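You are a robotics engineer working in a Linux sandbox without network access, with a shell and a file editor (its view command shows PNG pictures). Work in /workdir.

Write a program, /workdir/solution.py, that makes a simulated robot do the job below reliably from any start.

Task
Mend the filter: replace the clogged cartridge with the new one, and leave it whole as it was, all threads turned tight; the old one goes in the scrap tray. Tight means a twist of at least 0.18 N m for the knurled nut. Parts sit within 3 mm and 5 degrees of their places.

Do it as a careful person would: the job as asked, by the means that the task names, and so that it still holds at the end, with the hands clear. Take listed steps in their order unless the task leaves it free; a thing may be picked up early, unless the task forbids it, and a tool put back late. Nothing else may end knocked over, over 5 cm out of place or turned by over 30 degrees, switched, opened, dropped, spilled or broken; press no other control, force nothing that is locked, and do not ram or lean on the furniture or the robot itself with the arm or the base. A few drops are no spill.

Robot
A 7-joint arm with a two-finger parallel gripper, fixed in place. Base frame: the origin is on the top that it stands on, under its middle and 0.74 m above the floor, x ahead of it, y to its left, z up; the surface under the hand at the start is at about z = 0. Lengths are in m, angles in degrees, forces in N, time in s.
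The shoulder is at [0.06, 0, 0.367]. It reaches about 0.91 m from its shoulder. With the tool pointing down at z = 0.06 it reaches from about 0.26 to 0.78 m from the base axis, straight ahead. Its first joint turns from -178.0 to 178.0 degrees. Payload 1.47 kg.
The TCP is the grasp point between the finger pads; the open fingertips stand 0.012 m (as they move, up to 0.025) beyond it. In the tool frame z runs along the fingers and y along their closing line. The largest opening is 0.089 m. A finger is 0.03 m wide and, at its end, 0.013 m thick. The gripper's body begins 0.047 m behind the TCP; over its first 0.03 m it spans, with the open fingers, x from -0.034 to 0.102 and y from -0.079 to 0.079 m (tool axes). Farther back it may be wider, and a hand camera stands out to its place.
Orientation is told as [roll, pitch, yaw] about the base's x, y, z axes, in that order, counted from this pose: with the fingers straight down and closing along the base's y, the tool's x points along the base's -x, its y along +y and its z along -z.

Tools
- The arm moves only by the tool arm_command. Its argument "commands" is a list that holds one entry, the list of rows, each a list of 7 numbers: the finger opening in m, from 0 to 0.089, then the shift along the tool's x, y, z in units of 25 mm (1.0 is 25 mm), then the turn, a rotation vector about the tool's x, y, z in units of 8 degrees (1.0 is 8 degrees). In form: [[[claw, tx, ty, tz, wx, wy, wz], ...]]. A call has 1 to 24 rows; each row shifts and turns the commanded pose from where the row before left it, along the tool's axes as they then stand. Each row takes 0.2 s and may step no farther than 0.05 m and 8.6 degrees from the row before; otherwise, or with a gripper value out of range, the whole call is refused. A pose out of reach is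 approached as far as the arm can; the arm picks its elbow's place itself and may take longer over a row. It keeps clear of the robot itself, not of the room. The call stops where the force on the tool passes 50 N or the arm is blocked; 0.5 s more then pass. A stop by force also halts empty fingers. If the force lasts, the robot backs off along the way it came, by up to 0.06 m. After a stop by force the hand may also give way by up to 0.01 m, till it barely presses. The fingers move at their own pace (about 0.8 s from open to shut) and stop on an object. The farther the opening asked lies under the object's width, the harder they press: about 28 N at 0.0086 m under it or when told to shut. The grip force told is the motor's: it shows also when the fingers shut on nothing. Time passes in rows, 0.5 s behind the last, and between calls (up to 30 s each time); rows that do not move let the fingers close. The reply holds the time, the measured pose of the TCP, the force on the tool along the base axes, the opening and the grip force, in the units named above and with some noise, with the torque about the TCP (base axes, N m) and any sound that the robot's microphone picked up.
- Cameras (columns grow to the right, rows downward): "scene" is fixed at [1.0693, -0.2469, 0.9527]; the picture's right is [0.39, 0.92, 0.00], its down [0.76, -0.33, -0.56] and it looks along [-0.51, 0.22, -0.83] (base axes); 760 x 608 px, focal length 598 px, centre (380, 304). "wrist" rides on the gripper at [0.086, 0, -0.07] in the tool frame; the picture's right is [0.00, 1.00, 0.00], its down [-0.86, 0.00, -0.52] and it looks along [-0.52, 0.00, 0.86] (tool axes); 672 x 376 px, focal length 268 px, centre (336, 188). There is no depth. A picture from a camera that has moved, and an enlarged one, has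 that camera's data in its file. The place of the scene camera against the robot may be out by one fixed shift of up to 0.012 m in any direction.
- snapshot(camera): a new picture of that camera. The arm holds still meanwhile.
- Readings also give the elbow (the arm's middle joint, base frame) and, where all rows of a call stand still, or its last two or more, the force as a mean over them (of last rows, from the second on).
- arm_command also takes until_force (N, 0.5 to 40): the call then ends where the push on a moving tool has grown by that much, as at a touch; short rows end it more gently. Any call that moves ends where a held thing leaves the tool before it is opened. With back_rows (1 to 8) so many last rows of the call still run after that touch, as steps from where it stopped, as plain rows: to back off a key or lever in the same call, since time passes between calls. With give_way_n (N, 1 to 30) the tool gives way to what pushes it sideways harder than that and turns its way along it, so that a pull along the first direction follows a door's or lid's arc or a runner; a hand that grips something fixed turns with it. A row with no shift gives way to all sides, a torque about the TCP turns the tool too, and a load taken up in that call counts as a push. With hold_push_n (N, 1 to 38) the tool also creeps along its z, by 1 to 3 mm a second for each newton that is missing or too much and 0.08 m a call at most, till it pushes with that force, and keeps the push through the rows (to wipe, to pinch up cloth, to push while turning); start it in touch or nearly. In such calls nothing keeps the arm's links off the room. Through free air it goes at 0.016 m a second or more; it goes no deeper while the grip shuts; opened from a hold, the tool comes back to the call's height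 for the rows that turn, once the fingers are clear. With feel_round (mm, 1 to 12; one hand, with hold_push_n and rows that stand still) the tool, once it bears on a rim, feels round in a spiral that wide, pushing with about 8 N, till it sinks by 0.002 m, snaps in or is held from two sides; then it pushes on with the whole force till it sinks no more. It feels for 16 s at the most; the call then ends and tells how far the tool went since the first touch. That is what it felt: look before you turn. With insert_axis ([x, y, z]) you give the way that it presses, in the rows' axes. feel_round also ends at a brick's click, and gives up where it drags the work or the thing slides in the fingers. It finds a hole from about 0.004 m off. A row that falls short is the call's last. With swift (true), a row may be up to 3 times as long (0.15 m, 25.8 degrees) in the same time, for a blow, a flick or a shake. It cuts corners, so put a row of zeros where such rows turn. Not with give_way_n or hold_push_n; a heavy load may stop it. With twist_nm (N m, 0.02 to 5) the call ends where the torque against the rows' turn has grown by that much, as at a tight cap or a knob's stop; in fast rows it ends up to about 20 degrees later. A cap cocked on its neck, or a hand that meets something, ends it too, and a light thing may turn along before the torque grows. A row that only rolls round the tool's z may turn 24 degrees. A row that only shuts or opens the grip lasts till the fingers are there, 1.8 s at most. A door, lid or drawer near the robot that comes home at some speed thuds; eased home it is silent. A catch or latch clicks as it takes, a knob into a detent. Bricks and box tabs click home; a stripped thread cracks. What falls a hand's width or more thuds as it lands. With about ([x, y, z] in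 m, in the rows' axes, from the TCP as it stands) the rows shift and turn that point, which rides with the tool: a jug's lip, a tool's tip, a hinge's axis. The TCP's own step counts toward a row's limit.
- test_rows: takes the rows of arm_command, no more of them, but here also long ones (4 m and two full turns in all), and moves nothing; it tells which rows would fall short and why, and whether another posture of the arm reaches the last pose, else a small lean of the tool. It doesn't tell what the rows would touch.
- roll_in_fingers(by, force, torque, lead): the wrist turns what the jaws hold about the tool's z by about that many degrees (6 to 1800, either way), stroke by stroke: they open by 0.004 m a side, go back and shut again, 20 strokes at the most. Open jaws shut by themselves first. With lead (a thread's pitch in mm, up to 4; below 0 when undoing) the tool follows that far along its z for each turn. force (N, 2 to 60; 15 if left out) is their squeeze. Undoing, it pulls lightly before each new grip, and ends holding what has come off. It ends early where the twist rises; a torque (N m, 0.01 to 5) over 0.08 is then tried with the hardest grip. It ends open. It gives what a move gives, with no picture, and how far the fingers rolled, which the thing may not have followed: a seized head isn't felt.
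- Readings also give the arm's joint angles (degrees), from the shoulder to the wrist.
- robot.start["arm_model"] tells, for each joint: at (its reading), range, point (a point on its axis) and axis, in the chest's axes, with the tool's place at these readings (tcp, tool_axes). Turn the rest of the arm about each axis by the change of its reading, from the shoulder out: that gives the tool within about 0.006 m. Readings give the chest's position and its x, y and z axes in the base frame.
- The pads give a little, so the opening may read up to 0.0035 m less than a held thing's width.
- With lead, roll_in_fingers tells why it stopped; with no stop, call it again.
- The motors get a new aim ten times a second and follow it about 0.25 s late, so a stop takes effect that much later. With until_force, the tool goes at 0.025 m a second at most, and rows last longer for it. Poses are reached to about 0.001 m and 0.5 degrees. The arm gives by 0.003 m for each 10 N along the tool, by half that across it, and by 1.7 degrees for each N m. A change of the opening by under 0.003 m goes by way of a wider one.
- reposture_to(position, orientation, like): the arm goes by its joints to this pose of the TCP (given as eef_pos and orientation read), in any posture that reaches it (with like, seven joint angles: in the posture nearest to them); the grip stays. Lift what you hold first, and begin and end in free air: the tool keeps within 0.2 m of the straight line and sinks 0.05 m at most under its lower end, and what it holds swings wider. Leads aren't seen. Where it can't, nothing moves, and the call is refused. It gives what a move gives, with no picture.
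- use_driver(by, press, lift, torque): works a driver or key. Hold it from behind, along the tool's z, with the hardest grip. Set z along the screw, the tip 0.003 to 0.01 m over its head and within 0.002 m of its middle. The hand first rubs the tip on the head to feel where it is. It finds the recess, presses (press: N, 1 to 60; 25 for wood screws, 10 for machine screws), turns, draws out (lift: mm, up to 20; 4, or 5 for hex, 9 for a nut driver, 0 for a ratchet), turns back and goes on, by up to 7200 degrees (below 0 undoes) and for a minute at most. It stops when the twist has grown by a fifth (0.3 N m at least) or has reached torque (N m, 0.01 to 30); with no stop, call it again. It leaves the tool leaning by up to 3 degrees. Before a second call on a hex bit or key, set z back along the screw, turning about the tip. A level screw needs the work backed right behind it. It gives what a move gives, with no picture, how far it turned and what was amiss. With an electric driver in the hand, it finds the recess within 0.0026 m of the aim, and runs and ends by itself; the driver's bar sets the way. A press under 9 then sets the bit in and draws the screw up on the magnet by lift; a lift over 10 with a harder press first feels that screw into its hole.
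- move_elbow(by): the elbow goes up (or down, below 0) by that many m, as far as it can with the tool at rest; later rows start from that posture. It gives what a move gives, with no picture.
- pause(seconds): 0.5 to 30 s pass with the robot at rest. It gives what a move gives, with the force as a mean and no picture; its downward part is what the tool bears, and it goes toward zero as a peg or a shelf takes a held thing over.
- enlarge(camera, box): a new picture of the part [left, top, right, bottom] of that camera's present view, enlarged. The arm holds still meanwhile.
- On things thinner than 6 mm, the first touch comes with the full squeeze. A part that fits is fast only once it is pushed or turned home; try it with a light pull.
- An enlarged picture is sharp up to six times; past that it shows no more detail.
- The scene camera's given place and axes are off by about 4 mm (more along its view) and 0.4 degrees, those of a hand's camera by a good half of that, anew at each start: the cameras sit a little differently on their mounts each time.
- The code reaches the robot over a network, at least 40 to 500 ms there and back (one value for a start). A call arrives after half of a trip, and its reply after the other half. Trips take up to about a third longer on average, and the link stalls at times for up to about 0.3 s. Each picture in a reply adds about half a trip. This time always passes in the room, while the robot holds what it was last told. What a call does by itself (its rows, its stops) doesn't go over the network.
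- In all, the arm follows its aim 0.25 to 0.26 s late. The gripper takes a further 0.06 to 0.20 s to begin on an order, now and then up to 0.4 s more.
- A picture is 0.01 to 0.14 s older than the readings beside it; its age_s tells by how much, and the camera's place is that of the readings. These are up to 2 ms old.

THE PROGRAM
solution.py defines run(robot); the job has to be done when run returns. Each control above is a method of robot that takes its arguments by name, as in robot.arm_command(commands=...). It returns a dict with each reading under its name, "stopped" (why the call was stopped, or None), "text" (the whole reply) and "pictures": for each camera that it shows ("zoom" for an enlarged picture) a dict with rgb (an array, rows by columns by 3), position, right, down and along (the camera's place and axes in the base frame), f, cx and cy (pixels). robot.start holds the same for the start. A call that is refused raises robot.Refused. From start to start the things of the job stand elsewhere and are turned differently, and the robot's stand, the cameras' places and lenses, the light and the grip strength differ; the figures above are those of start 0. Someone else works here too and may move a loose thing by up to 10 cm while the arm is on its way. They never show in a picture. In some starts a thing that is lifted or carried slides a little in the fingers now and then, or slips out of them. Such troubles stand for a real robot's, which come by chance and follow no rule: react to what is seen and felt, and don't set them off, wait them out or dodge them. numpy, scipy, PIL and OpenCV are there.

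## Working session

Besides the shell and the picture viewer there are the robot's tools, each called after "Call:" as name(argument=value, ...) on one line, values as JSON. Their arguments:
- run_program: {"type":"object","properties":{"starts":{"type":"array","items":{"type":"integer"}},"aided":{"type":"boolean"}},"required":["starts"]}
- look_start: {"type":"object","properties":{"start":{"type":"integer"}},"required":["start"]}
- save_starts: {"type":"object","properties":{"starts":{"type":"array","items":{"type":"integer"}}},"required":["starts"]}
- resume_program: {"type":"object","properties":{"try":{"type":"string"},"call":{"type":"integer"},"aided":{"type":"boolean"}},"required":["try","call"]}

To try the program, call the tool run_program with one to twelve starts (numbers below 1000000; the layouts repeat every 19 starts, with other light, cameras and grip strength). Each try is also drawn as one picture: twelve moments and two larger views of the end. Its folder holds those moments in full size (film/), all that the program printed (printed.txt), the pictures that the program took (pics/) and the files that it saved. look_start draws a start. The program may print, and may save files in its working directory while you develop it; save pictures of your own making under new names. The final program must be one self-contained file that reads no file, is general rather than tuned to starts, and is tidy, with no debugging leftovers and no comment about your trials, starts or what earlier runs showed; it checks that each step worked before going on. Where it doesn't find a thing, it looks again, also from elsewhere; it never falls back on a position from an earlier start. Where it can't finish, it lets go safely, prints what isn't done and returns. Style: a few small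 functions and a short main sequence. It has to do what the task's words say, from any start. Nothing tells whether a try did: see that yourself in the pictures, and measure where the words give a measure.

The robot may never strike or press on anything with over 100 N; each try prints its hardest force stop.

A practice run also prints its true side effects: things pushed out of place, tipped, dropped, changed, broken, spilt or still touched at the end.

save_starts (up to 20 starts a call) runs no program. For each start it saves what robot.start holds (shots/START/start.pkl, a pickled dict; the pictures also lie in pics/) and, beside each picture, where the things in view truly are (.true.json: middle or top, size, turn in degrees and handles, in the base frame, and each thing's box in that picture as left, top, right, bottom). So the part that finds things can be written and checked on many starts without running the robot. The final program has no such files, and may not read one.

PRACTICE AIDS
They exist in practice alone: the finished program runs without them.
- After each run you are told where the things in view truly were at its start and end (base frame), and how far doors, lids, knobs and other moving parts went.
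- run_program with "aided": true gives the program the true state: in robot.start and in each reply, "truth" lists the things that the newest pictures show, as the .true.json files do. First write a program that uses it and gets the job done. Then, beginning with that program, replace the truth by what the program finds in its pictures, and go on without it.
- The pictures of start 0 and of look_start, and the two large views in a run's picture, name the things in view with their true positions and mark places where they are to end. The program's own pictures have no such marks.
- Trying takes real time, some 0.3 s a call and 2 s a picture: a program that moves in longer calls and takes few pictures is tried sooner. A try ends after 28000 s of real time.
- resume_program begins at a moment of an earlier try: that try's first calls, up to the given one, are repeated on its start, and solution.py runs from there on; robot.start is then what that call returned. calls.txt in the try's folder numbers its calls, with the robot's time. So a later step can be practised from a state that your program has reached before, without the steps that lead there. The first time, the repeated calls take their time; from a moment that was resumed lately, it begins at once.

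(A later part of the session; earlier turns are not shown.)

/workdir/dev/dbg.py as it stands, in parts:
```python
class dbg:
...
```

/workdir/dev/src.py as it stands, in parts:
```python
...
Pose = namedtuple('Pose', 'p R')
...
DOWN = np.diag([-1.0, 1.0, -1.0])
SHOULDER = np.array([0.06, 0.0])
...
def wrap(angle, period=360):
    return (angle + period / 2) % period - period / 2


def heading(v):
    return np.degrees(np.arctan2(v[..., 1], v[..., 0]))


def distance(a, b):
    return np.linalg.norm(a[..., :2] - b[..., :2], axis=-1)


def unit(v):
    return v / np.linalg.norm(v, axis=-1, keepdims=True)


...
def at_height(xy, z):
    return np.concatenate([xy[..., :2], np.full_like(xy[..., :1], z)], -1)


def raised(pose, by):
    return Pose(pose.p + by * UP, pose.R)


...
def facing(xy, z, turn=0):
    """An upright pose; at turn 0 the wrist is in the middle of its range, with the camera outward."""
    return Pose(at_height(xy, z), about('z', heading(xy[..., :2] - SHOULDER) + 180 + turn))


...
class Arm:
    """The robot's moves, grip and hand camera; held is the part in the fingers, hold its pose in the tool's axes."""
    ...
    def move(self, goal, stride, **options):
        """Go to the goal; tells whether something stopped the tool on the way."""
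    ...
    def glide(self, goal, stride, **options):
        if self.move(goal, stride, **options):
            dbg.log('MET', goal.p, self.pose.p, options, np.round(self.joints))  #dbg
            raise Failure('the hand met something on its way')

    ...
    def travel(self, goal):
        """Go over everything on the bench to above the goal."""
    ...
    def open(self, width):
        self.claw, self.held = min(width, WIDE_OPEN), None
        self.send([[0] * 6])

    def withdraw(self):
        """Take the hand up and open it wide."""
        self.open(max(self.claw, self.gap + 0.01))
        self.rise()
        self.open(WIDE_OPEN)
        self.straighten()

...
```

```bash
cd /workdir && sed -n 800,1150p dev/src.py
```

```text
def plan_grasp(bench, part, pose):
    """The best grasp's score, the part, its pose turned to the closing line that suits the hand, and the lean."""
    has_bar, upright, leans = part.name == HOOD.name, tilt_of(pose) < 15, np.array(part.leans)
    if upright and not has_bar and not is_on_bench(part, pose):
        return 0, part, Pose(pose.p, cartridge_seat(bench.housing).R), 0
    ends = (0, 180) if 'cartridge' in part.name else (0,)
    flips, spins = np.array(list(product(ends, range(0, 360, 180 if has_bar else 5)))).T[..., None]
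    R = pose.R @ about('x', flips) @ about('z', spins)
    tops = middle_of(part, pose) + part.height / 2 * R[..., 2]
    tools, tilts = grasp_of(part, Pose(tops, R), leans), release_tilt(leans)
    flaws = (slant_cost(np.degrees(np.arctan2(tools.R[..., 2, 0], -tools.R[..., 2, 2]))) + 3 * abs(tools.R[..., 2, 1])
             + slant_cost(leans + tilts) + 0.0025 * abs(tilts) + 0.001 * spins * has_bar * upright)
    bench.vacate(part, pose)
    scores = bench.ease_of(part, tools) - flaws
    i, k = best_of(scores)
    dbg.way(bench, part, (i, k))  #dbg
    return scores[i, k], part, Pose(tops[i, 0], R[i, 0]), leans[k]


def pick(arm, bench, part, pose):
    """Come down on the part, see that it is still there, grip it and lift it clear."""
    _, part, pose, lean = max((plan_grasp(bench, *grip) for grip in grips_of(part, pose)), key=itemgetter(0))
    dbg.log('pick', part.name, 'lean', lean, 'turn', turn_of(pose), 'tilt', tilt_of(pose), 'width', part.width)  #dbg
    hover = raised(grasp_of(part, pose, lean), 0.06)
    arm.travel(hover)
    arm.open(part.width + 0.022)
    arm.lower(hover)
    upward = abs(pose.R[2])
    share, pose = best_fit([arm.look(middle_of(part, pose), part.size)], part, [pose],
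                           np.r_[0.005 * (1.1 - upward), 3 * upward])
    if share < 0.4:
        raise Failure(f'the {part.name} is no longer where it was seen')
    grasp = grasp_of(part, pose, lean)
    arm.lower(raised(grasp, 0.03))
    arm.settle(raised(grasp, 0.03))
    arm.lower(grasp)
    arm.settle(grasp)
    arm.hold = compose(inverse(grasp), pose)
    arm.grip(part)
    if arm.move(raised(arm.pose, 0.035), 0.004, until_force=15):
        arm.open(part.width + 0.022)
        raise Failure(f'the {part.name} does not come free')


def carry(arm, bench, goal):
    """Take the held part to above the goal, no higher than what stands on the way asks."""
    way, body = arm.way_to(goal, 0.011), np.r_[HAND, arm.load()]
    points = np.array([p + body @ R.T for p, R in way])
    needed = np.array([p[2] for p, _ in way]) + (bench.heights()[cell_of(points)] + 0.01 - points[..., 2]).max(1)
    needed[[0, -1]] = np.maximum(needed[[0, -1]], [arm.pose.p[2], goal.p[2] + 0.05])
    rows = np.arange(len(way))
    levels = (needed - 0.01 * abs(rows - rows[:, None])).max(1)
    levels = np.minimum(np.maximum.accumulate(levels), np.maximum.accumulate(levels[::-1])[::-1])
    way = [Pose(at_height(p, level), R) for (p, R), level in zip(way, levels)]
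    dbg.log('carry', arm.held.name, len(way), '%.2f m' % distance(way[0].p, goal.p), levels[np.linspace(0, len(way) - 1, 7).astype(int)] - goal.p[2] * 0)  #dbg
    dbg.maybe_drop(arm, way)  #dbg
    if arm.follow(arm.way_to(way[0], 0.015) + way[1:]):
        dbg.log('MET carrying', arm.pose.p, np.round(arm.joints))  #dbg
        raise Failure('the hand met something on its way')


def best_place(arm, bench, spots, merit, tilts):
    """The pose in which to put the held part on one of the spots; laid down, it must be easy to take at a slant."""
    part, lean = arm.held, lean_of(arm.hold)
    R = facing(spots[:, None, None], 0, TURNS[:, None]).R @ about('y', tilts)
    p = at_height(spots[:, None, None] + part.height / 2 * R[..., :2, 2], 0) + depth_of(part, R)[..., None] * UP
    tools = compose(Pose(p, R), inverse(arm.hold))
    scores = merit[:, None, None] - 0.002 * abs(tilts)
    if abs(tilts[0]) > 45:
        slant = about('y', np.clip(lean, -40, 60) - lean)
        scores = scores + bench.ease_of(part, Pose(tools.p, tools.R @ slant))
    best = best_of(scores + bench.ease_of(part, tools))
    dbg.way(bench, part, best)  #dbg
    return Pose(p[best], R[best])


def place_on_bench(arm, bench):
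    part, tilt = arm.held, release_tilt(lean_of(arm.hold))
    merit = bench.merits(part, (0.8 * part.size - part.radius) * (abs(tilt) > 45)) - 0.15 * distance(GRID, arm.pose.p)
    spots = GRID[::4, ::4][np.isfinite(merit[::4, ::4])]
    return best_place(arm, bench, spots, merit[cell_of(spots)], np.array([tilt])) if len(spots) else None


def place_in_tray(arm, bench):
    tray = find_tray(bench.views)
    if tray is not None:
        spots = GRID[distance(GRID, tray) < 0.02]
        return best_place(arm, bench, spots, -0.3 * distance(spots, tray), np.arange(0, 35, 5))


def is_free(view, surface, point, radius):
    """Whether all that the view shows round the point is the wanted surface."""
    shown = np.isfinite(view.plan(blurred(view.colour['dark'], 2), 0)) & (distance(GRID, point) < radius)
    dbg.log('landing', shown.sum(), np.sum(view.plan(surface(view), 0)[shown] < 0.5))  #dbg
    return np.sum(view.plan(surface(view), 0)[shown] < 0.5) <= 0.15 * shown.sum()


def set_down(choose, surface, arm, bench):
    """Carry the held part to the place that choose finds, see that it is still free, and leave it there."""
    part = arm.held
    for centre in lookouts(bench.housing.p):
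        pose = choose(arm, bench)
        if pose:
            tool = compose(pose, inverse(arm.hold))
            dbg.log('place', part.name, pose.p, 'tilt', tilt_of(pose), 'turn', turn_of(pose))  #dbg
            carry(arm, bench, tool)
            if (is_free(arm.look_past(), surface, middle_of(part, pose), part.radius + 0.017)
                    and not arm.move(raised(tool, 0.025), 0.005, until_force=4) and arm.touch_down(tool) < 0.014):
                dbg.log('set down', part.name, arm.pose.p[2] - tool.p[2])  #dbg
                arm.open(part.width + 0.022)
                return squared(part, pose, 45)
            dbg.event('LANDING', part.name, arm.pose.p[2] - tool.p[2])  #dbg
        bench.survey(arm, centre)
    raise Failure(f'no place was found for the {part.name}')


park = partial(set_down, place_on_bench, lambda view: view.surfaces()[0])
scrap = partial(set_down, place_in_tray, lambda view: view.colour['red'] > 0.08)


def aim_at(arm, seat):
    """Measure how the held part sits in the fingers; gives the tool's pose that brings it to the seat."""
    part, guess = arm.held, compose(arm.pose, arm.hold)
    view = arm.look(guess.p - 0.2 * part.height * UP, 0.7 * part.size)
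    share, pose = best_fit([view], part, [raised(guess, -slide) for slide in (0, 0.005, 0.01)],
                           [0.003, 0.001, 0.004, 0.5, 2, 1 * (part is HOOD)])
    dbg.log('hold', part.name, compose(inverse(arm.pose), pose).p * 1000, turn_vector(compose(inverse(arm.pose), pose).R @ DOWN), share)  #dbg
    dbg.truth('   in hand', part.name, arm)  #dbg
    if share > 0.4:
        arm.hold = compose(inverse(arm.pose), pose)
    return compose(seat, inverse(arm.hold))


def insert(seat, depth, arm, bench):
    """Lower the held part to its seat, over a stud or spigot that it meets at this depth above it."""
    part = arm.held
    carry(arm, bench, compose(seat, inverse(arm.hold)))
    goal = aim_at(arm, seat)
    for _ in range(4):
        arm.lower(raised(goal, depth + 0.008))
        goal = aim_at(arm, seat)
        arm.settle(raised(goal, depth + 0.004))
        left = arm.touch_down(goal, 5)
        dbg.log('touch', part.name, left * 1000, (arm.pose.p - goal.p)[:2] * 1000)  #dbg
        if left > depth - 0.005:
            arm.send([[0] * 6] * 5, hold_push_n=5, feel_round=4, insert_axis=(-UP @ arm.pose.R).tolist())
            left = arm.pose.p[2] - goal.p[2]
            dbg.log('feel', part.name, left * 1000, (arm.pose.p - goal.p)[:2] * 1000)  #dbg
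        if 0.003 < left < depth - 0.003:
            left = arm.touch_down(Pose(at_height(arm.pose.p, goal.p[2]), arm.pose.R), 10)
            dbg.log('push', part.name, left * 1000, (arm.pose.p - goal.p)[:2] * 1000)  #dbg
        if left < 0.004:
            arm.open(part.width + 0.016)
            return seat
        dbg.event('INSERT', part.name, left)  #dbg
        arm.glide(Pose(at_height(arm.pose.p, goal.p[2] + depth + 0.008), arm.pose.R), 0.004)
    raise Failure(f'the {part.name} does not go to its seat')


# ---------------------------------------------------------------- the nuts

def over_nut(arm, stud, turn):
    """Put the open fingers round the nut on this stud; tells how far the nut stands above its seat."""
    seat = facing(stud, NUT_SEAT, turn)
    hover = raised(grasp_of(NUT, seat), 0.047)
    arm.open(NUT.width + 0.025)
    arm.travel(hover)
    share, nut = best_fit([arm.look(stud, 0.028)], NUT, [seat, raised(seat, THREAD_LENGTH)], [1e-4, 1e-4, 0.005, 0, 0, 0])
    dbg.log('height', (nut.p - stud) * 1000, share)  #dbg
    if share < 0.4:
        raise Failure('there is no nut on the stud')
    grasp = raised(grasp_of(NUT, seat), max(nut.p[2] - NUT_SEAT, 0))
    arm.hold = compose(inverse(grasp_of(NUT, seat)), seat)
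    arm.open(NUT.width + 0.013)
    arm.lower(grasp)
    arm.settle(grasp)
    return nut.p[2] - NUT_SEAT


def unscrew(arm, stud):
    """Turn the nut off its stud and lift it clear."""
    for _ in range(TRIES):
        left = max(THREAD_LENGTH - over_nut(arm, stud, -70), 0)
        arm.roll(-360 * (left / PITCH + 1))
        dbg.nut('undo', arm, stud)  #dbg
        if arm.held and not arm.move(raised(arm.pose, 0.02), 0.004, until_force=10):
            return
    raise Failure('the nut does not come off')


def run_down(arm, stud):
    """Screw the nut to a quarter turn above the hood, counting the turns and checking the count by eye."""
    left = THREAD_LENGTH
    for _ in range(TRIES):
        seen = over_nut(arm, stud, 70)
        left = left if abs(seen - left) < PITCH else seen
        rolled, stiff = arm.roll(max(360 * left / PITCH - 90, 6), torque=TIGHT)
        dbg.nut('down', arm, stud)  #dbg
        left -= PITCH * rolled / 360
        if left < (PITCH if stiff else 0.3 * PITCH):
            return
    raise Failure('the nut does not go down its thread')


# ---------------------------------------------------------------- bringing a part to its place

def take(arm, bench, part, pose):
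    """Get the part into the fingers: a nut on a stud is unscrewed, anything else is picked up."""
    for stud in studs_of(bench.housing):
        if part is NUT and distance(pose.p, stud) < 0.004 and abs(pose.p[2] - stud[2]) < 0.011:
            return unscrew(arm, stud)
    pick(arm, bench, part, pose)


def bring(job, part, pose, leave, arrived, twin=None):
    """Find the part, take it and leave it, till it is seen to have arrived; gives its pose there.

    A part that could only be taken at a slant, or that would not go to its place, is first stood on the bench.
    """
    arm, bench = job.arm, job.bench
    for _ in range(TRIES):
        try:
            stuck = arm.held
            if not stuck:
                pose = find(arm, bench, part, pose, twin)
                if arrived(pose):
                    return pose
            bench.survey(arm, pose.p)
            if not stuck:
                take(arm, bench, part, pose)
            well_held = not stuck and arm.held is part and abs(lean_of(arm.hold) - 10) < 23
            pose = (leave if well_held else park)(arm, bench)
        except Failure as trouble:
            dbg.event('RETRY', trouble, arm.pose.p); dbg.trace()  #dbg
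            print(f'Trying again: {trouble}.')
            bench.mishaps.append(arm.pose)
    raise Failure(f'the {part.name} does not get to its place')


def put_aside(job, part, pose, twin=None):
    def arrived(pose):
        return is_on_bench(part, pose) and distance(middle_of(part, pose), job.housing.p) > FILTER_RADIUS + part.radius

    return bring(job, part, pose, park, arrived, twin)


def put_in(job, part, pose, seat, meets, twin=None):
    """Bring the part to its seat; it meets the stud or spigot when its top is at the given height."""
    def arrived(pose):
        return np.linalg.norm(pose.p - seat.p) < 0.003 and tilt_of(pose) < 5

    return bring(job, part, pose, partial(insert, seat, meets - seat.p[2]), arrived, twin)


# ---------------------------------------------------------------- the steps

def find_the_filter(job):
    arm = job.arm
    scene = View(arm.robot.start['pictures']['scene'])
    rough = nut_pair([scene])
    in_view = scene.p - scene.R[:, 2] * scene.p[2] / scene.R[2, 2]
    for centre in [*([rough.p] if rough else []), *lookouts(in_view)]:
        arm.white = None
        views = look_round(arm, centre)
        arm.white, rough = views[0].white, nut_pair(views)
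        job.housing = rough and calibrate(arm, rough)
        if job.housing:
            job.bench = Bench(job.housing)
            return
    raise Lost('the filter with its two nuts is not to be seen')


def take_the_nuts_off(job):
    """Unscrew the nuts and lay them on the bench, keeping the best place there free for the hood."""
    job.bench.survey(job.arm, job.housing.p)
    job.bench.reserved = distance(GRID, GRID[best_of(job.bench.merits(HOOD))]) < 0.085
    job.nuts = [facing(stud, NUT_SEAT) for stud in studs_of(job.housing)]
    for k in (0, 1):
        job.nuts[k] = put_aside(job, NUT, job.nuts[k], twin=job.nuts[1 - k])
    job.bench.reserved = False


def take_the_hood_off(job):
    job.hood = put_aside(job, HOOD, job.housing)


def scrap_the_clogged_cartridge(job):
    def arrived(pose):
        tray = find_tray(look_round(job.arm, pose.p)) if is_on_bench(OLD, pose) else None
        return tray is not None and distance(middle_of(OLD, pose), tray) < 0.06

    bring(job, OLD, cartridge_seat(job.housing), scrap, arrived)


def put_the_new_cartridge_in(job):
    put_in(job, NEW, None, cartridge_seat(job.housing), SPIGOT_TIP + NEW.height)


def put_the_hood_on(job):
    put_in(job, HOOD, job.hood, job.housing, STUD_TIP + 0.008)


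def put_the_nuts_on(job):
    for k, stud in enumerate(studs_of(job.housing)):
        start = facing(stud, NUT_SEAT + THREAD_LENGTH)
        job.nuts[k] = put_in(job, NUT, job.nuts[k], start, STUD_TIP + NUT.height, twin=job.nuts[1 - k])
        run_down(job.arm, stud)


def tighten_the_nuts(job):
    """Turn the nuts by turns, so that the hood stays level, till each has borne the twist three times."""
    stops = [0, 0]
    for _ in range(2 * TRIES):
        for k, stud in enumerate(studs_of(job.housing)):
            seated = over_nut(job.arm, stud, 70) < 1.5 * PITCH
            stops[k] += job.arm.roll(45, torque=TIGHT)[1] and seated
            dbg.nut('alt%d' % k, job.arm, stud)  #dbg
        if min(stops) >= 3:
            return
    raise Failure('the nuts do not get tight')


def clear_the_hand(job):
    """Leave whatever is held on the bench, and take the hand away."""
    arm = job.arm
    for _ in range(3):
        try:
            if arm.held:
                job.bench.survey(arm, job.housing.p)
                park(arm, job.bench)
            arm.withdraw()
            return arm.rise(0.28)
        except (Failure, arm.robot.Refused) as trouble:
            print(f'The hand is not clear: {trouble}.')


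def run(robot):
    robot = dbg.wrap(robot)  #dbg
    job = SimpleNamespace(arm=Arm(robot))
    to_do = [find_the_filter, take_the_nuts_off, take_the_hood_off, scrap_the_clogged_cartridge,
             put_the_new_cartridge_in, put_the_hood_on, put_the_nuts_on, tighten_the_nuts]
    try:
        while to_do:
            dbg.log('=====', to_do[0].__name__)  #dbg
            to_do[0](job)
            to_do.pop(0)
        print('The filter is mended.')
    except (Failure, Lost, robot.Refused) as trouble:
        dbg.trace()  #dbg
        print(f'Stopped: {trouble}. Not done:', ', '.join(step.__name__.replace('_', ' ') for step in to_do))
    clear_the_hand(job)
```

```bash
cd /workdir && python3 dev/build.py dbg && cat dev/sumlog.sh && cat dev/build.py
```

```text
1236 lines
#!/bin/bash
# compact story of a run's log from a given step on
grep -vE "  fit|height|undo|pleats|collar|tray\?|elbow|landing|trace|in hand|SOUND|stop:|test drop|set down|  way|hold |calib|alt[01]| down " $1/log.txt | awk "/${2:-scrap}/{p=1} p" | sed -E "s/tcp \[[^]]*\] //; s/ score None//; s/cartridge //g; s/ yaw.*//; s/ width.*//" | cut -c1-${3:-130}
import sys,re
src=open('/workdir/dev/src.py').read()
if sys.argv[1]=='dbg': out=src.replace('import dbg  #dbg\n',open('/workdir/dev/dbg.py').read())
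else: out=''.join(l for l in src.splitlines(True) if not l.rstrip().endswith('#dbg'))
if len(sys.argv)>2: out+='\n\n'+open(sys.argv[2]).read()
open('/workdir/solution.py','w').write(out); compile(out,'s','exec'); print(len(out.splitlines()),'lines')
```

Call:
run_program(starts=[73,74,82,88])

```text
start 73: the program ran to its end; ended at 1909 s after 703 calls; force stops 0; side effects: none; picture: runs/033_start73/film.png
truly, at the start (base frame, m): new cartridge middle [0.038, -0.217, 0.035], turned 17.0 degrees; filter hood middle [0.02, -0.4, 0.09], turned -90.0 degrees; knurled nut middle [0.02, -0.336, 0.133], turned -90.0 degrees; knurled nut middle [0.02, -0.464, 0.133], turned -90.0 degrees; clogged cartridge middle [0.02, -0.4, 0.065], turned -90.0 degrees; scrap tray top [-0.01, -0.655, 0.004], turned -76.0 degrees
truly, at the end (base frame, m): new cartridge middle [0.02, -0.401, 0.065], turned 22.0 degrees; filter hood middle [0.019, -0.401, 0.09], turned -90.0 degrees; knurled nut middle [0.02, -0.336, 0.133], turned -117.0 degrees; knurled nut middle [0.02, -0.464, 0.133], turned 112.0 degrees; clogged cartridge middle [-0.012, -0.658, 0.039], turned -156.0 degrees; scrap tray middle [-0.01, -0.656, 0.018], turned -76.0 degrees
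603 LANDING nut 0.0149
637 LANDING nut 0.0147
The filter is mended.

start 74: the program ran to its end; ended at 1920 s after 697 calls; force stops 0; side effects: none; picture: runs/033_start74/film.png
truly, at the start (base frame, m): new cartridge middle [0.491, 0.22, 0.035], turned 15.0 degrees; filter hood middle [0.55, 0.02, 0.09], turned 0.0 degrees; knurled nut middle [0.486, 0.02, 0.133], turned 0.0 degrees; knurled nut middle [0.614, 0.02, 0.133], turned 0.0 degrees; clogged cartridge middle [0.55, 0.02, 0.065], turned 0.0 degrees; scrap tray top [0.844, 0.045, 0.004], turned 31.0 degrees; leaflet middle [0.183, 0.365, 0.133], turned 2.0 degrees
truly, at the end (base frame, m): new cartridge middle [0.55, 0.02, 0.065], turned -2.0 degrees; filter hood middle [0.55, 0.021, 0.09], turned 0.0 degrees; knurled nut middle [0.486, 0.02, 0.133], turned 161.0 degrees; knurled nut middle [0.614, 0.02, 0.133], turned 141.0 degrees; clogged cartridge middle [0.86, 0.043, 0.039], turned -5.0 degrees; scrap tray top [0.845, 0.045, 0.004], turned 31.0 degrees
576 RETRY the nut slipped out of the fingers [0.4178 0.0229 0.1665]
Trying again: the nut slipped out of the fingers.
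The filter is mended.

start 82: the program ran to its end; ended at 1790 s after 672 calls; force stops 0; side effects: none; picture: runs/033_start82/film.png
truly, at the start (base frame, m): new cartridge middle [0.554, 0.417, 0.035], turned -154.0 degrees; filter hood middle [0.403, 0.375, 0.09], turned -135.0 degrees; knurled nut middle [0.448, 0.42, 0.133], turned -135.0 degrees; knurled nut middle [0.358, 0.33, 0.133], turned -135.0 degrees; clogged cartridge middle [0.403, 0.375, 0.065], turned -135.0 degrees; scrap tray top [0.283, 0.165, 0.004], turned -114.0 degrees
truly, at the end (base frame, m): new cartridge middle [0.403, 0.374, 0.065], turned -156.0 degrees; filter hood middle [0.403, 0.376, 0.09], turned -135.0 degrees; knurled nut middle [0.448, 0.42, 0.133], turned -139.0 degrees; knurled nut middle [0.358, 0.33, 0.133], turned 85.0 degrees; clogged cartridge middle [0.283, 0.145, 0.039], turned -157.0 degrees; scrap tray top [0.283, 0.165, 0.004], turned -114.0 degrees; scrap tray middle [0.283, 0.165, 0.018], turned -114.0 degrees
The filter is mended.

start 88: the program ran to its end; ended at 1923 s after 680 calls; force stops 0; side effects: none; picture: runs/033_start88/film.png
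truly, at the start (base frame, m): new cartridge middle [0.161, 0.362, 0.035], turned -51.0 degrees; filter hood middle [0.339, 0.297, 0.09], turned 45.0 degrees; knurled nut middle [0.294, 0.252, 0.133], turned 45.0 degrees; knurled nut middle [0.385, 0.342, 0.133], turned 45.0 degrees; clogged cartridge middle [0.339, 0.297, 0.065], turned 45.0 degrees; scrap tray top [0.531, 0.407, 0.004], turned 41.0 degrees
truly, at the end (base frame, m): new cartridge middle [0.34, 0.297, 0.065], turned -40.0 degrees; filter hood middle [0.339, 0.298, 0.09], turned 45.0 degrees; knurled nut middle [0.294, 0.252, 0.133], turned -29.0 degrees; knurled nut middle [0.385, 0.342, 0.133], turned 69.0 degrees; clogged cartridge middle [0.535, 0.408, 0.039], turned 41.0 degrees; scrap tray top [0.531, 0.407, 0.004], turned 41.0 degrees; scrap tray middle [0.531, 0.407, 0.018], turned 41.0 degrees; leaflet middle [-0.064, 0.449, 0.133], turned 34.0 degrees
The filter is mended.
```

```bash
cd /workdir; cp dev/src.py dev/src_v5.py; dev/sumlog.sh runs/033_start73 "take_the_nuts" 150 | head -90; echo; grep -h "set down" runs/033_start*/log.txt | cut -c1-80
```

```text
  33.7 ===== take_the_nuts_off
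  49.2 guess nut [0.02 -0.3354 0.141] tilt 0
  59.1 found nut [0.0201 -0.3351 0.1328] tilt 0
  59.1    truth nut tcp [0.0206 -0.3363 0.2919]
 278.3 place nut [0.108 -0.624 0.016] tilt 0 turn 10
 278.3 carry nut 33 0.30 m [0.1984 0.1984 0.1984 0.1984 0.1984 0.1484 0.0884]
 304.6 guess nut [0.108 -0.624 0.016] tilt 0
 314.6 found nut [0.1089 -0.6217 0.0084] tilt 0
 314.6    truth nut tcp [0.1082 -0.6231 0.2911]
 316.5 guess nut [0.0203 -0.4634 0.141] tilt 0
 328.4 found nut [0.02 -0.4634 0.1325] tilt 0
 328.4    truth nut tcp [0.0203 -0.4641 0.2906]
 585.7 place nut [0.036 -0.528 0.016] tilt 0 turn 0
 585.7 carry nut 24 0.07 m [0.1985 0.1985 0.1985 0.1985 0.1984 0.1984 0.1984]
 602.9 !! LANDING nut 0.0149
 618.1 place nut [0.024 -0.528 0.016] tilt 0 turn 30
 618.1 carry nut 34 0.13 m [0.3603 0.3103 0.2503 0.2003 0.1984 0.1984 0.1684]
 636.7 !! LANDING nut 0.0147
 654.3 place nut [0.204 -0.588 0.016] tilt 0 turn -60
 654.3 carry nut 46 0.34 m [0.3588 0.2888 0.2088 0.1984 0.1784 0.113 0.078]
 679.0 guess nut [0.204 -0.588 0.016] tilt 0
 689.9 found nut [0.2031 -0.5889 0.0087] tilt 0
 689.9    truth nut tcp [0.2048 -0.5883 0.2904]
 689.9 ===== take_the_hood_off
 691.9 guess hood [0.0202 -0.3994 0.125] tilt 0
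 700.5 found hood [0.0202 -0.3996 0.0773] tilt 0
 700.5    truth hood tcp [0.02 -0.399 0.2896]
 711.0 pick hood lean 0 turn -83.89 tilt 0
 739.6 place hood [0.132 -0.54 0.095] tilt 0 turn 20
 739.6 carry hood 20 0.18 m [0.3026 0.3026 0.3025 0.3025 0.3024 0.3024 0.2823]
 764.3 guess hood [0.132 -0.54 0.095] tilt 0
 774.7 found hood [0.1325 -0.5417 0.0475] tilt 0
 774.7    truth hood tcp [0.1319 -0.5404 0.2894]
 774.7 ===== scrap_the_clogged_cartridge
 776.6 guess clogged [0.0202 -0.3994 0.1] tilt 0
 784.6 found clogged [0.0201 -0.3994 0.0655] tilt 0
 784.6    truth clogged tcp [0.0199 -0.3988 0.2905]
 794.9 pick clogged lean 0 turn 5.823 tilt 0
 823.4 place clogged [-0.012 -0.657 0.07] tilt 0 turn -60
 823.4 carry clogged 26 0.26 m [0.2508 0.2508 0.2508 0.2508 0.2208 0.1808 0.1708]
 846.6 guess clogged [-0.012 -0.657 0.07] tilt 0
 856.2 found clogged [-0.0114 -0.6571 0.0393] tilt 0
 856.2    truth clogged tcp [-0.0104 -0.6465 0.2906]
 866.5 ===== put_the_new_cartridge_in
 878.6 guess new [0.036 -0.216 0.072] tilt 0 score 0.7093
 905.9 found new [0.0382 -0.2165 0.0355] tilt 0
 905.9    truth new tcp [0.0265 -0.2977 0.2897]
 917.7 pick new lean 0 turn -0.0104 tilt 0
 940.2 carry new 18 0.18 m [0.2008 0.2208 0.2508 0.2508 0.2508 0.2508 0.2508]
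 962.2 touch new 0.2261 [-0.1852 -0.2503]
 968.0 guess new [0.0202 -0.3994 0.1] tilt 0
 979.0 found new [0.0198 -0.4001 0.0653] tilt 0
 979.0    truth new tcp [0.0199 -0.3993 0.2902]
 979.0 ===== put_the_hood_on
 981.0 guess hood [0.1325 -0.5417 0.095] tilt 0
 990.5 found hood [0.1322 -0.5411 0.0475] tilt 0
 990.5    truth hood tcp [0.1329 -0.5408 0.2906]
1000.8 pick hood lean 0 turn 20.31 tilt 0
1025.2 carry hood 19 0.18 m [0.2723 0.3023 0.3023 0.3023 0.3023 0.3023 0.3023]
1048.1 touch hood 8.41 [-0.5273 -0.3237]
1050.6 push hood 0.0099 [-0.5273 -0.5237]
1056.0 guess hood [0.0202 -0.3994 0.125] tilt 0
1065.5 found hood [0.0193 -0.4004 0.0773] tilt 0
1065.5    truth hood tcp [0.0204 -0.3987 0.2909]
1065.5 ===== put_the_nuts_on
1067.4 guess nut [0.1089 -0.6217 0.0164] tilt 0
1077.2 found nut [0.1089 -0.6218 0.0083] tilt 0
1077.2    truth nut tcp [0.1086 -0.622 0.2902]
1087.5 pick nut lean 0 turn -0.5415 tilt 0
1119.3 carry nut 31 0.30 m [0.0983 0.1483 0.1983 0.1985 0.1985 0.1985 0.209]
1133.2 touch nut 12.84 [0.1917 0.4511]
1136.6 feel nut -0.6614 [-0.0083 1.151]
1141.5 guess nut [0.02 -0.3354 0.147] tilt 0
1152.3 found nut [0.02 -0.3354 0.1386] tilt 0
1152.3    truth nut tcp [0.0201 -0.3356 0.29]
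1327.5 guess nut [0.2031 -0.5889 0.0167] tilt 0
1337.9 found nut [0.2029 -0.5888 0.0082] tilt 0
1337.9    truth nut tcp [0.2036 -0.5894 0.2908]
1348.3 pick nut lean 0 turn -57.6 tilt 0
1380.9 carry nut 25 0.22 m [0.0641 0.0984 0.1384 0.1784 0.1984 0.1984 0.209]
1396.9 touch nut 13.18 [0.2669 0.256]
1416.2 feel nut -0.2159 [0.3669 0.256]
1420.4 short [0.0204 -0.4634 0.2] [0.0266 -0.4653 0.1985] [-80 10 -14 129 4 40 -1]
1422.9 guess nut [0.0203 -0.4634 0.147] tilt 0
1433.9 found nut [0.02 -0.4635 0.139] tilt 0
1433.9    truth nut tcp [0.0199 -0.4626 0.2908]
1593.1 ===== tighten_the_nuts

 294.4 set down nut 0.0002
 672.3 set down nut 0.0067
 758.6 set down hood -0.0003
 840.5 set down clogged cartridge 0.0056
 299.8 set down nut -0.0001
 690.4 set down hood -0.0006
 782.2 set down clogged cartridge 0.004
1356.5 set down nut -0.0014
 310.6 set down nut -0.0012
 576.4 set down nut 0
 665.0 set down hood -0.0008
 747.5 set down clogged cartridge 0.0043
 319.1 set down nut 0.0002
 736.1 set down nut -0.0013
 818.9 set down hood -0.0005
 903.3 set down clogged cartridge 0.0045
```

```bash
cd /workdir && dev/sumlog.sh runs/033_start74 "take_the_nuts" 150 | head -70; cat dev/dbg.py
```

```text
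  42.5 ===== take_the_nuts_off
  58.4 guess nut [0.6136 0.0202 0.141] tilt 0
  68.1 found nut [0.6135 0.0203 0.1327] tilt 0
  68.1    truth nut tcp [0.6129 0.0195 0.2909]
 284.9 place nut [0.636 0.108 0.016] tilt 0 turn 40
 284.9 carry nut 20 0.09 m [0.1984 0.1984 0.1984 0.1984 0.1884 0.1584 0.1184]
 307.0 guess nut [0.636 0.108 0.016] tilt 0
 317.9 found nut [0.6349 0.1078 0.0082] tilt 0
 317.9    truth nut tcp [0.6366 0.1069 0.2902]
 320.3 guess nut [0.4856 0.0201 0.141] tilt 0
 329.1 found nut [0.4852 0.02 0.1322] tilt 0
 329.1    truth nut tcp [0.4849 0.0201 0.2901]
 571.6 place nut [0.36 0.024 0.016] tilt 0 turn -50
 571.6 carry nut 27 0.13 m [0.1984 0.1984 0.1984 0.1784 0.1384 0.113 0.093]
 575.9 !! RETRY the nut slipped out of the fingers [0.4178 0.0229 0.1665]
 580.4 guess nut [0.4852 0.02 0.1402] tilt 0
 604.3 guess nut [0.636 0.108 0.014] tilt 0 score 0.0321
 604.3 guess nut [0.411 0.087 0.014] tilt 90 score 0.0903
 620.7 found nut [0.4153 0.079 0.015] tilt 90
 620.7    truth nut tcp [0.4149 0.0802 0.2906]
 620.7 ===== take_the_hood_off
 623.0 guess hood [0.5496 0.0201 0.125] tilt 0
 631.6 found hood [0.5496 0.02 0.0772] tilt 0
 631.6    truth hood tcp [0.549 0.0192 0.2902]
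 643.3 pick hood lean 0 turn 87.66 tilt 0
 671.9 place hood [0.384 0.144 0.095] tilt 0 turn -30
 671.9 carry hood 23 0.21 m [0.3025 0.3025 0.3024 0.3024 0.3024 0.2923 0.2523]
 699.8 guess hood [0.384 0.144 0.095] tilt 0
 710.1 found hood [0.3842 0.1441 0.0475] tilt 0
 710.1    truth hood tcp [0.3837 0.1445 0.2891]
 710.1 ===== scrap_the_clogged_cartridge
 712.5 guess clogged [0.5496 0.0201 0.1] tilt 0
 723.0 found clogged [0.5496 0.0202 0.0656] tilt 0
 723.0    truth clogged tcp [0.5496 0.0201 0.2923]
 734.6 pick clogged lean 0 turn -2.326 tilt 0
 762.5 place clogged [0.8311 0.0464 0.0743] tilt 20 turn -10.15
 762.5 carry clogged 28 0.28 m [0.251 0.2525 0.2541 0.2546 0.256 0.2564 0.2064]
 788.6 guess clogged [0.843 0.045 0.0764] tilt 0
 800.8 found clogged [0.8596 0.0429 0.0395] tilt 0
 800.8    truth clogged tcp [0.7086 0.037 0.2903]
 813.3 ===== put_the_new_cartridge_in
 825.0 guess new [0.492 0.216 0.072] tilt 0 score 0.809
 850.5 found new [0.491 0.2205 0.0351] tilt 0
 850.5    truth new tcp [0.4925 0.2161 0.2903]
 862.0 pick new lean 0 turn -9.384 tilt 0
 888.6 carry new 21 0.21 m [0.131 0.161 0.1909 0.2309 0.2509 0.2508 0.2508]
 909.4 touch new 0.2825 [-0.9728 -0.4184]
 915.4 guess new [0.5496 0.0201 0.1] tilt 0
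 927.3 found new [0.5498 0.0197 0.0661] tilt 0
 927.3    truth new tcp [0.5495 0.0205 0.2904]
 927.3 ===== put_the_hood_on
 929.7 guess hood [0.3842 0.1441 0.095] tilt 0
 938.7 found hood [0.3841 0.144 0.0475] tilt 0
 938.7    truth hood tcp [0.3841 0.1447 0.2904]
 950.2 pick hood lean 0 turn -30.12 tilt 0
 976.5 carry hood 22 0.21 m [0.2523 0.2823 0.3023 0.3023 0.3023 0.3023 0.3023]
 999.7 touch hood 0.3474 [-0.2965 -0.078]
1005.4 guess hood [0.5496 0.0201 0.125] tilt 0
1017.6 found hood [0.5496 0.0212 0.0771] tilt 0
1017.6    truth hood tcp [0.5503 0.0197 0.291]
1017.6 ===== put_the_nuts_on
1020.0 guess nut [0.6349 0.1078 0.0162] tilt 0
1028.4 found nut [0.6349 0.1078 0.0085] tilt 0
1028.4    truth nut tcp [0.6339 0.1063 0.2911]
1041.3 pick nut lean 0 turn 43.97 tilt 0
1072.4 carry nut 14 0.09 m [0.1984 0.1985 0.1985 0.1985 0.1985 0.1985 0.209]
1087.4 touch nut 12.42 [-0.2683 0.1268]
1100.7 feel nut -0.477 [-0.8683 -0.5732]
1106.3 guess nut [0.6136 0.0202 0.147] tilt 0
1118.1 found nut [0.6134 0.0199 0.1392] tilt 0
class dbg:
    f=None; last={}; n=0; robot=None; seen={}
    @staticmethod
    def fmt(a):
        if isinstance(a,np.ndarray): return '['+' '.join('%.4g'%round(float(v),4) for v in a.ravel())+']'
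        if isinstance(a,(float,np.floating)): return '%.4g'%round(float(a),4)
        return str(a)
    @staticmethod
    def log(*a):
        if dbg.f is None: dbg.f=open('log.txt','w')
        print('%6.1f'%dbg.last.get('time',0),*map(dbg.fmt,a),file=dbg.f,flush=True)
    @staticmethod
    def event(*a):
        dbg.log('!!',*a); print('%.0f'%dbg.last.get('time',0),*map(dbg.fmt,a))
    @staticmethod
    def trace():
        import traceback,sys; dbg.log('trace',' > '.join(f.name for f in traceback.extract_tb(sys.exc_info()[2])))
    @staticmethod
    def wrap(robot):
        class W:
            start=robot.start; Refused=robot.Refused
            def __getattr__(s,k):
                def call(**kw):
                    r=getattr(robot,k)(**kw)
                    if 'time' in r and 'eef_pos' in r: dbg.last=r
                    if 'truth' in r and r.get('pictures'): dbg.T=r['truth']
                    snd=[l for l in r['text'].split('\n') if any(w in l.lower() for w in ('sound','thud','crack','click','heard'))]
                    if snd: dbg.log('SOUND',snd)
                    if r['stopped'] and 'asked' not in r['stopped'] and 'thread' not in r['stopped']: dbg.log('stop:',r['stopped'][:90],r.get('eef_pos'),r.get('ft_force'))
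                    return r
                return call
        dbg.robot=robot; dbg.aided='truth' in robot.start
        return W()
    @staticmethod
    def truth(tag,name,arm):
        if not dbg.aided: return dbg.log(tag,name,'tcp',arm.pose.p)
        T=dbg.T
        dbg.log(tag,name,'tcp',arm.pose.p,'true',[(t['name'][:3],t['centre'],t['yaw'],t['tilt']) for t in T if name.split()[-1] in t['name']])
    @staticmethod
    def fit(views,part,guess,pose,share):
        ims=[]
        for v in views:
            pts,_=outline(v,part,pose); P=pose.p+pts@pose.R.T
            goal=edges(v,part,pose,.0012)[1]
            im=(v.rgb*(.6+.4*np.isfinite(v.colour['dark'])[...,None])).astype('u1').copy()
            for q in v.project(P): cv2.circle(im,tuple(int(x) for x in np.rint(q*8).clip(-9999,9999)),12,(0,255,0),-1,cv2.LINE_AA,3)
            for q in goal: cv2.circle(im,tuple(int(x) for x in np.rint(q*8).clip(-9999,9999)),12,(255,0,255),-1,cv2.LINE_AA,3)
            ims.append(cv2.resize(im,(im.shape[1]*376//im.shape[0],376),interpolation=cv2.INTER_AREA))
        dbg.n+=1; cv2.imwrite('fit%03d_%s.jpg'%(dbg.n,part.name.split()[0]),np.hstack(ims)[...,::-1])
        dbg.log('  fit%03d'%dbg.n,part.name,len(views),(pose.p-guess.p)*1000,'tilt %.1f'%tilt_of(pose),'share %.2f'%share)
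    H={}
    @staticmethod
    def hits(found):
        if len(found)>0: dbg.H.update({tuple(p.p)+tuple(p.R[:,1]):s for s,p in found[:20000]})
    @staticmethod
    def guess(part,g):
        dbg.log('guess',part.name,g.p,'tilt %.0f'%tilt_of(g),'score',dbg.H.get(tuple(g.p)+tuple(g.R[:,1])))
    @staticmethod
    def ease(*a): dbg.E=a
    @staticmethod
    def way(b,part,best):
        points,tall,low,tools=dbg.E; dbg.E=None; hand=points[best]; T=Pose(tools.p[best],np.broadcast_to(tools.R,tools.p.shape+(3,))[best]); w=wrist_for(T)
        im=np.zeros((*b.bare.shape,3),'u1')+60; im[b.bare]=(150,220,150); im[b.tall]=(120,40,120)
        for q in hand: i,j=cell_of(q); cv2.circle(im,(int(j),int(i)),1,(0,0,255) if q[2]<.2 else (255,128,0),-1)
        dbg.n+=1; cv2.imwrite('fit%03d_map.jpg'%dbg.n,im[::-1,260:])
        dbg.log('  way%03d'%dbg.n,part.name,'room',tall[best],low[best],'r',distance(T.p,SHOULDER),'J',np.round(w[1:]),'strain',strain_of(T),tall.shape)
    @staticmethod
    def nut(tag,arm,stud):
        r=dbg.last; why=(r['stopped'] or '').replace('the twist at the wrist rose to the torque asked for','TQ')
        T=dbg.robot.snapshot(camera='wrist')['truth'] if dbg.aided else []
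        dbg.log(tag,r.get('fingers rolled'),why,(arm.pose.p-stud)*1000,[(t['name'][:3],t['centre'][2],t['yaw'],t['tilt']) for t in T if ('nut' in t['name'] or 'hood' in t['name']) and distance(np.array(t['centre']),stud)<.07])
    DROP={}; rng=None; drops={}
    @staticmethod
    def maybe_drop(arm,way):
        name=arm.held.name.split()[0]
        if dbg.rng is None: dbg.rng=np.random.default_rng(int(dbg.robot.start['pictures']['scene' if 'scene' in dbg.robot.start['pictures'] else 'wrist']['rgb'].sum()))
        rng=dbg.rng; pr,most=dbg.DROP.get(name,(0,0))
        if dbg.drops.get(name,0)>=most or rng.random()>pr: return
        dbg.drops[name]=dbg.drops.get(name,0)+1
        way=arm.way_to(way[0],.015)+way[1:]; k=rng.integers(2,len(way)+1); W=arm.held.width; z=compose(way[k-1],arm.hold).p
        arm.follow(way[:k]); dbg.event('DROP',name,z,k,len(way))
        a=rng.random()*6.28; d=np.array([np.cos(a),np.sin(a),0])*.03*.2; r=[*(d@arm.pose.R/.025).tolist(),*(rng.normal(size=2)*.15).tolist(),0]
        arm.read(dbg.robot.arm_command(commands=[[[0 if i<1 else W+.001,*r] for i in range(3)]+[[W+.001]+[0]*6]*3])); arm.held=None; arm.open(W+.02)
        dbg.robot.pause(seconds=2)
        T=dbg.robot.snapshot(camera='scene').get('truth',[])+dbg.robot.snapshot(camera='wrist').get('truth',[])
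        dbg.log('DROPPED',set((t['name'][:3],tuple(t['centre']),t['tilt']) for t in T if name in t['name']))
        raise Failure('test drop')
```

```bash
cd /workdir && awk '$1>540 && $1<692' runs/033_start73/log.txt | cut -c1-170; ls runs/033_start73 | grep map | head
```

```text
 583.7 undo -615 it has come off its thread and is still held [-0.194 -0.8513 24.5] []
 585.7   way025 nut room 0.0126 0.021 r 0.5285 J [0 26 0] strain 0 (313, 23, 1)
 585.7 place nut [0.036 -0.528 0.016] tilt 0 turn 0
 585.7 carry nut 24 0.07 m [0.1985 0.1985 0.1985 0.1985 0.1984 0.1984 0.1984]
 592.3 landing 341 0
 602.9 !! LANDING nut 0.0149
 618.1   way026 nut room 0.015 0.0096 r 0.5292 J [0 26 -30] strain 0.0027 (265, 23, 1)
 618.1 place nut [0.024 -0.528 0.016] tilt 0 turn 30
 618.1 carry nut 34 0.13 m [0.3603 0.3103 0.2503 0.2003 0.1984 0.1984 0.1684]
 627.3 landing 341 0
 636.7 !! LANDING nut 0.0147
 654.3   elbow [-126 -39 24 142 16 75 69] [-96 -39 0 142 0 72 85] [-94 -35 -1 143 -0 72 86]
 654.3   way027 nut room 0.0348 0.057 r 0.6054 J [0 36 60] strain 0.0053 (289, 23, 1)
 654.3 place nut [0.204 -0.588 0.016] tilt 0 turn -60
 654.3 carry nut 46 0.34 m [0.3588 0.2888 0.2088 0.1984 0.1784 0.113 0.078]
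 666.1 landing 176 0
 672.3 set down nut 0.0067
 679.0 guess nut [0.204 -0.588 0.016] tilt 0 score None
 689.9   elbow [-96 31 27 85 -15 68 -61] [-76 31 0 85 0 67 -70] [-75 28 -1 85 0 67 -70]
 689.9   fit028 nut 3 [-1.107 -1 0.6658] tilt 1.9 share 0.94
 689.9   collar 0.0122
 689.9   collar 0.0042
 689.9   collar 0.0038
 689.9 found nut [0.2031 -0.5889 0.0087] tilt 0 yaw 44.06
 689.9    truth nut tcp [0.2048 -0.5883 0.2904]
 689.9 ===== take_the_hood_off
 691.9 guess hood [0.0202 -0.3994 0.125] tilt 0 score None
fit019_map.jpg
fit025_map.jpg
fit026_map.jpg
fit027_map.jpg
fit030_map.jpg
fit032_map.jpg
fit036_map.jpg
fit039_map.jpg
fit045_map.jpg
fit051_map.jpg
```

View /workdir/runs/033_start73/film.png

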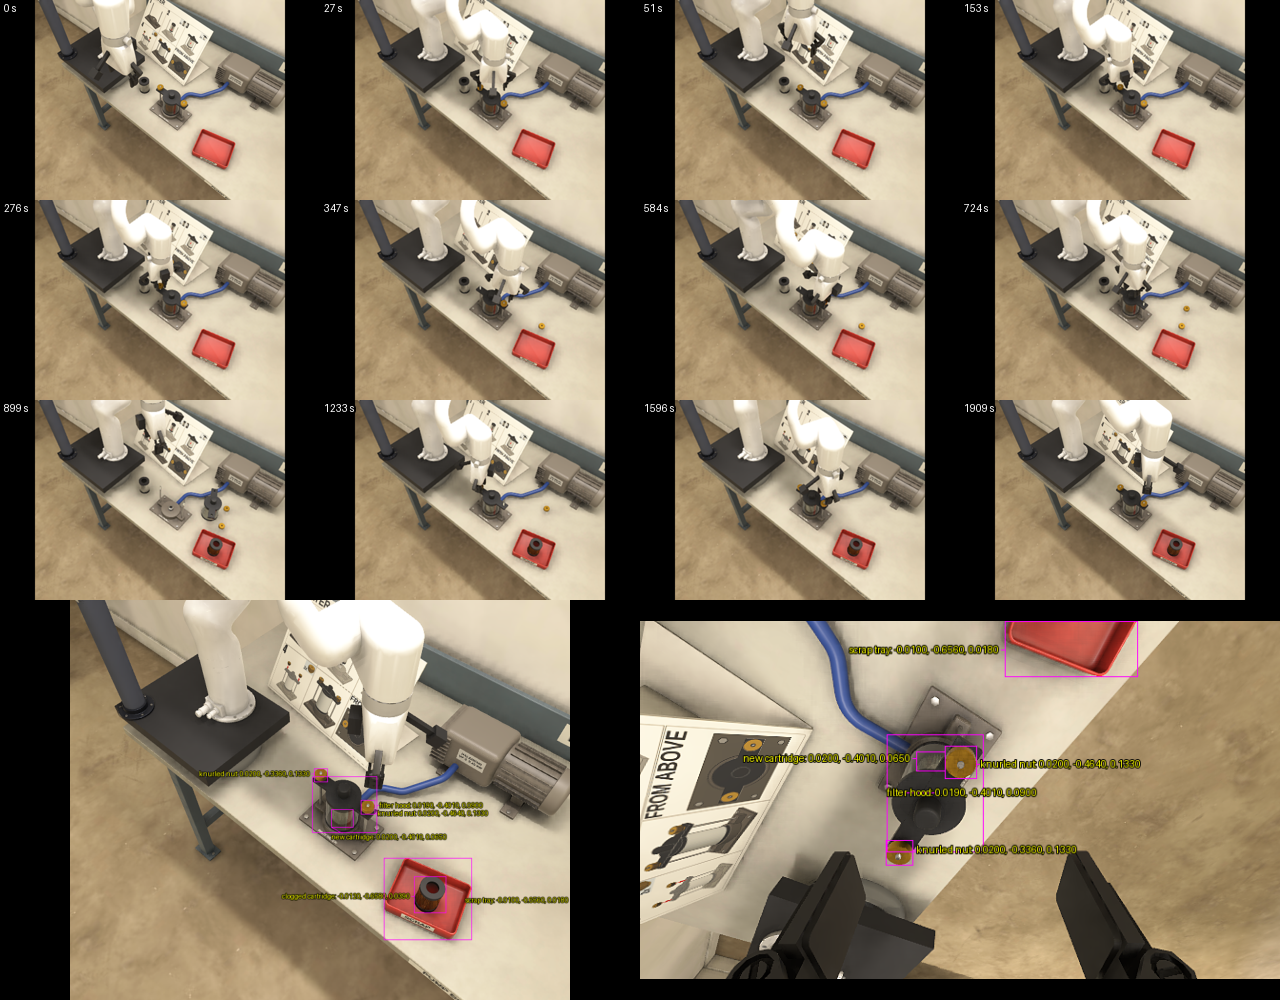

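```bash
cd /workdir && head -3 runs/033_start73/calls.txt | cut -c1-300; awk '{for(i=1;i<=NF;i++) if($i ~ /^[0-9.]+$/ && $i>583 && $i<675 && i>1){print; break}}' runs/033_start73/calls.txt | cut -c1-220 | head -50
```

```text
1 3.0 s arm_command
2 4.2 s arm_command
3 4.3 s snapshot
159 583.7 s roll_in_fingers
160 585.7 s arm_command
161 591.3 s arm_command
162 592.3 s arm_command
163 592.4 s snapshot
164 598.0 s arm_command
165 600.2 s arm_command
166 602.9 s arm_command
167 608.3 s arm_command
168 611.5 s arm_command
169 611.5 s snapshot
170 614.8 s arm_command
171 614.8 s snapshot
172 618.1 s arm_command
173 618.1 s snapshot
174 624.3 s arm_command
175 627.3 s arm_command
176 627.4 s snapshot
177 633.0 s arm_command
178 634.0 s arm_command
179 636.7 s arm_command
180 642.0 s arm_command
181 646.2 s arm_command
182 646.3 s snapshot
183 649.5 s arm_command
184 649.6 s snapshot
185 652.9 s arm_command
186 654.3 s reposture_to
187 654.4 s snapshot
188 660.7 s arm_command
189 666.1 s arm_command
190 666.2 s snapshot
191 668.6 s arm_command
192 672.3 s arm_command
193 673.5 s arm_command
194 674.5 s arm_command
```

```bash
cd /workdir && ls runs/033_start73/pics | grep -E "^(159|16[0-9]|17[0-9]|190)_" | grep png; python3 - <<'E'
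import glob
print(sorted(glob.glob('/workdir/runs/033_start73/film/*'))[:30])
E
grep -n "HAND\b" dev/*.py | head -5
```

```text
160_zoom.png
176_zoom.png
['/workdir/runs/033_start73/film/00_0s.png', '/workdir/runs/033_start73/film/01_27s.png', '/workdir/runs/033_start73/film/02_51s.png', '/workdir/runs/033_start73/film/03_153s.png', '/workdir/runs/033_start73/film/04_276s.png', '/workdir/runs/033_start73/film/05_347s.png', '/workdir/runs/033_start73/film/06_584s.png', '/workdir/runs/033_start73/film/07_724s.png', '/workdir/runs/033_start73/film/08_899s.png', '/workdir/runs/033_start73/film/09_1233s.png', '/workdir/runs/033_start73/film/10_1596s.png', '/workdir/runs/033_start73/film/11_1909s.png']
dev/src.py:30:HAND = np.array([(x, y, -0.047) for x in (-0.034, 0, 0.034) for y in (-0.079, -0.04, 0, 0.04, 0.079)]
dev/src.py:679:        points = tools.p[..., None, :] + np.r_[HAND, tips] @ tools.R.swapaxes(-1, -2)
dev/src.py:846:    way, body = arm.way_to(goal, 0.011), np.r_[HAND, arm.load()]
dev/src_v1.py:26:HAND = np.array([(x, y, 0) for x in (-0.034, 0, 0.034) for y in (-0.079, -0.05, 0.05, 0.079)]
dev/src_v1.py:473:    hands = np.einsum('nij,hj->nhi', about('z', yaws.reshape(-1, 1)) @ DOWN, HAND)[..., :2]
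```

```bash
cd /workdir && grep -h "come off" runs/03[23]_start*/log.txt | awk '{print $3, $(NF-1)}' | tr '\n' ';'; echo; awk '$1>329 && $1<585' runs/033_start73/log.txt | cut -c1-170; ls runs/033_start73/pics | grep png | sed -n 40,70p | tr '\n' ' '
```

```text
-441 22.3];-270 23.8];-260 21.8];-590 24];-260 22.1];-271 23.2];-442 22.1];-543 24.3];-260 22.5];-270 24.2];-572 23.1];-270 23.1];-270 22.7];-221 22.4];-260 22.7];-270 23.8];-270 22.4];-400 22.3];-260 23];-270 21.7];-270 23.1];-410 22.9];-270 22.9];-500 23.4];-410 22.8];-615 24.5];-260 22.6];-410 24.1];-441 22.9];-270 22.9];-440 22.2];-221 22.5];
 333.4   elbow [-63 -2 -31 114 -1 68 -84] [-95 -2 0 114 0 68 -85] [-84 -2 -11 114 -0 68 -85]
 345.6   fit022 nut 1 [-0.0415 0.0544 -0.3621] tilt 0.0 share 0.98
 345.6 height [-0.0415 0.0544 -0.3621] 0.9796
 423.3 undo -990  [-0.094 -0.5513 14.1] []
 437.2   elbow [-123 11 28 128 -8 43 76] [-95 11 0 128 0 43 70] [-101 4 6 125 -1 51 70]
 438.6   fit023 nut 1 [-0.0231 0.0061 2.544] tilt 0.0 share 1.00
 438.6 height [-0.0231 0.0061 2.544] 1
 518.4 undo -990  [-0.194 -0.1513 16.5] []
 532.3   elbow [-122 11 28 128 -7 43 75] [-95 11 0 128 0 43 70] [-100 4 5 125 -0 50 70]
 533.7   fit024 nut 1 [-0.0311 0.0355 5.291] tilt 0.0 share 0.98
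 533.7 height [-0.0311 0.0355 5.291] 0.9796
 583.7 undo -615 it has come off its thread and is still held [-0.194 -0.8513 24.5] []
139_wrist.png 141_wrist.png 145_zoom.png 160_zoom.png 176_zoom.png 188_wrist.png 194_wrist.png 197_wrist.png 199_wrist.png 202_wrist.png 208_wrist.png 211_wrist.png 214_wrist.png 217_wrist.png 226_zoom.png 229_zoom.png 232_zoom.png 236_zoom.png 238_zoom.png 240_zoom.png 243_wrist.png 245_wrist.png 247_wrist.png 252_zoom.png 268_wrist.png 279_zoom.png 281_zoom.png 283_zoom.png 287_zoom.png 289_zoom.png 291_zoom.png 
```

```bash
cd /workdir && cat > dev/e9.py <<'E'
def run(robot):
    robot = dbg.wrap(robot)
    arm = Arm(robot)
    stud = np.array([t['centre'] for t in robot.start['truth'] if 'nut' in t['name']])
    mid = stud.mean(0); stud = stud[np.argmax(distance(stud, SHOULDER))]
    out = unit(at_height(stud - mid, 0))
    arm.open(0.028)
    for turn in (0, 25, 50, 75, 100, 125, -25, -50, -75, -100):
        res = []
        for d in (0.052, 0.06, 0.068, 0.076, 0.084, 0.092):
            p, R = facing(stud + d * out, 0.03, turn)
            goal = Pose(p, R @ DOWN)
            arm.travel(goal)
            arm.glide(raised(goal, 0.115), 0.02)
            hit = arm.move(goal, 0.005, until_force=3)
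            res.append((round(d - 0.014, 3), round(0.141 - arm.pose.p[2], 3) if hit else None))
            s = (stud - p) @ goal.R
            if not hit: break
        print('dir', round(float(heading(s))), res)
    arm.withdraw()
E
python3 dev/build.py dbg dev/e9.py
```

```text
1258 lines
```

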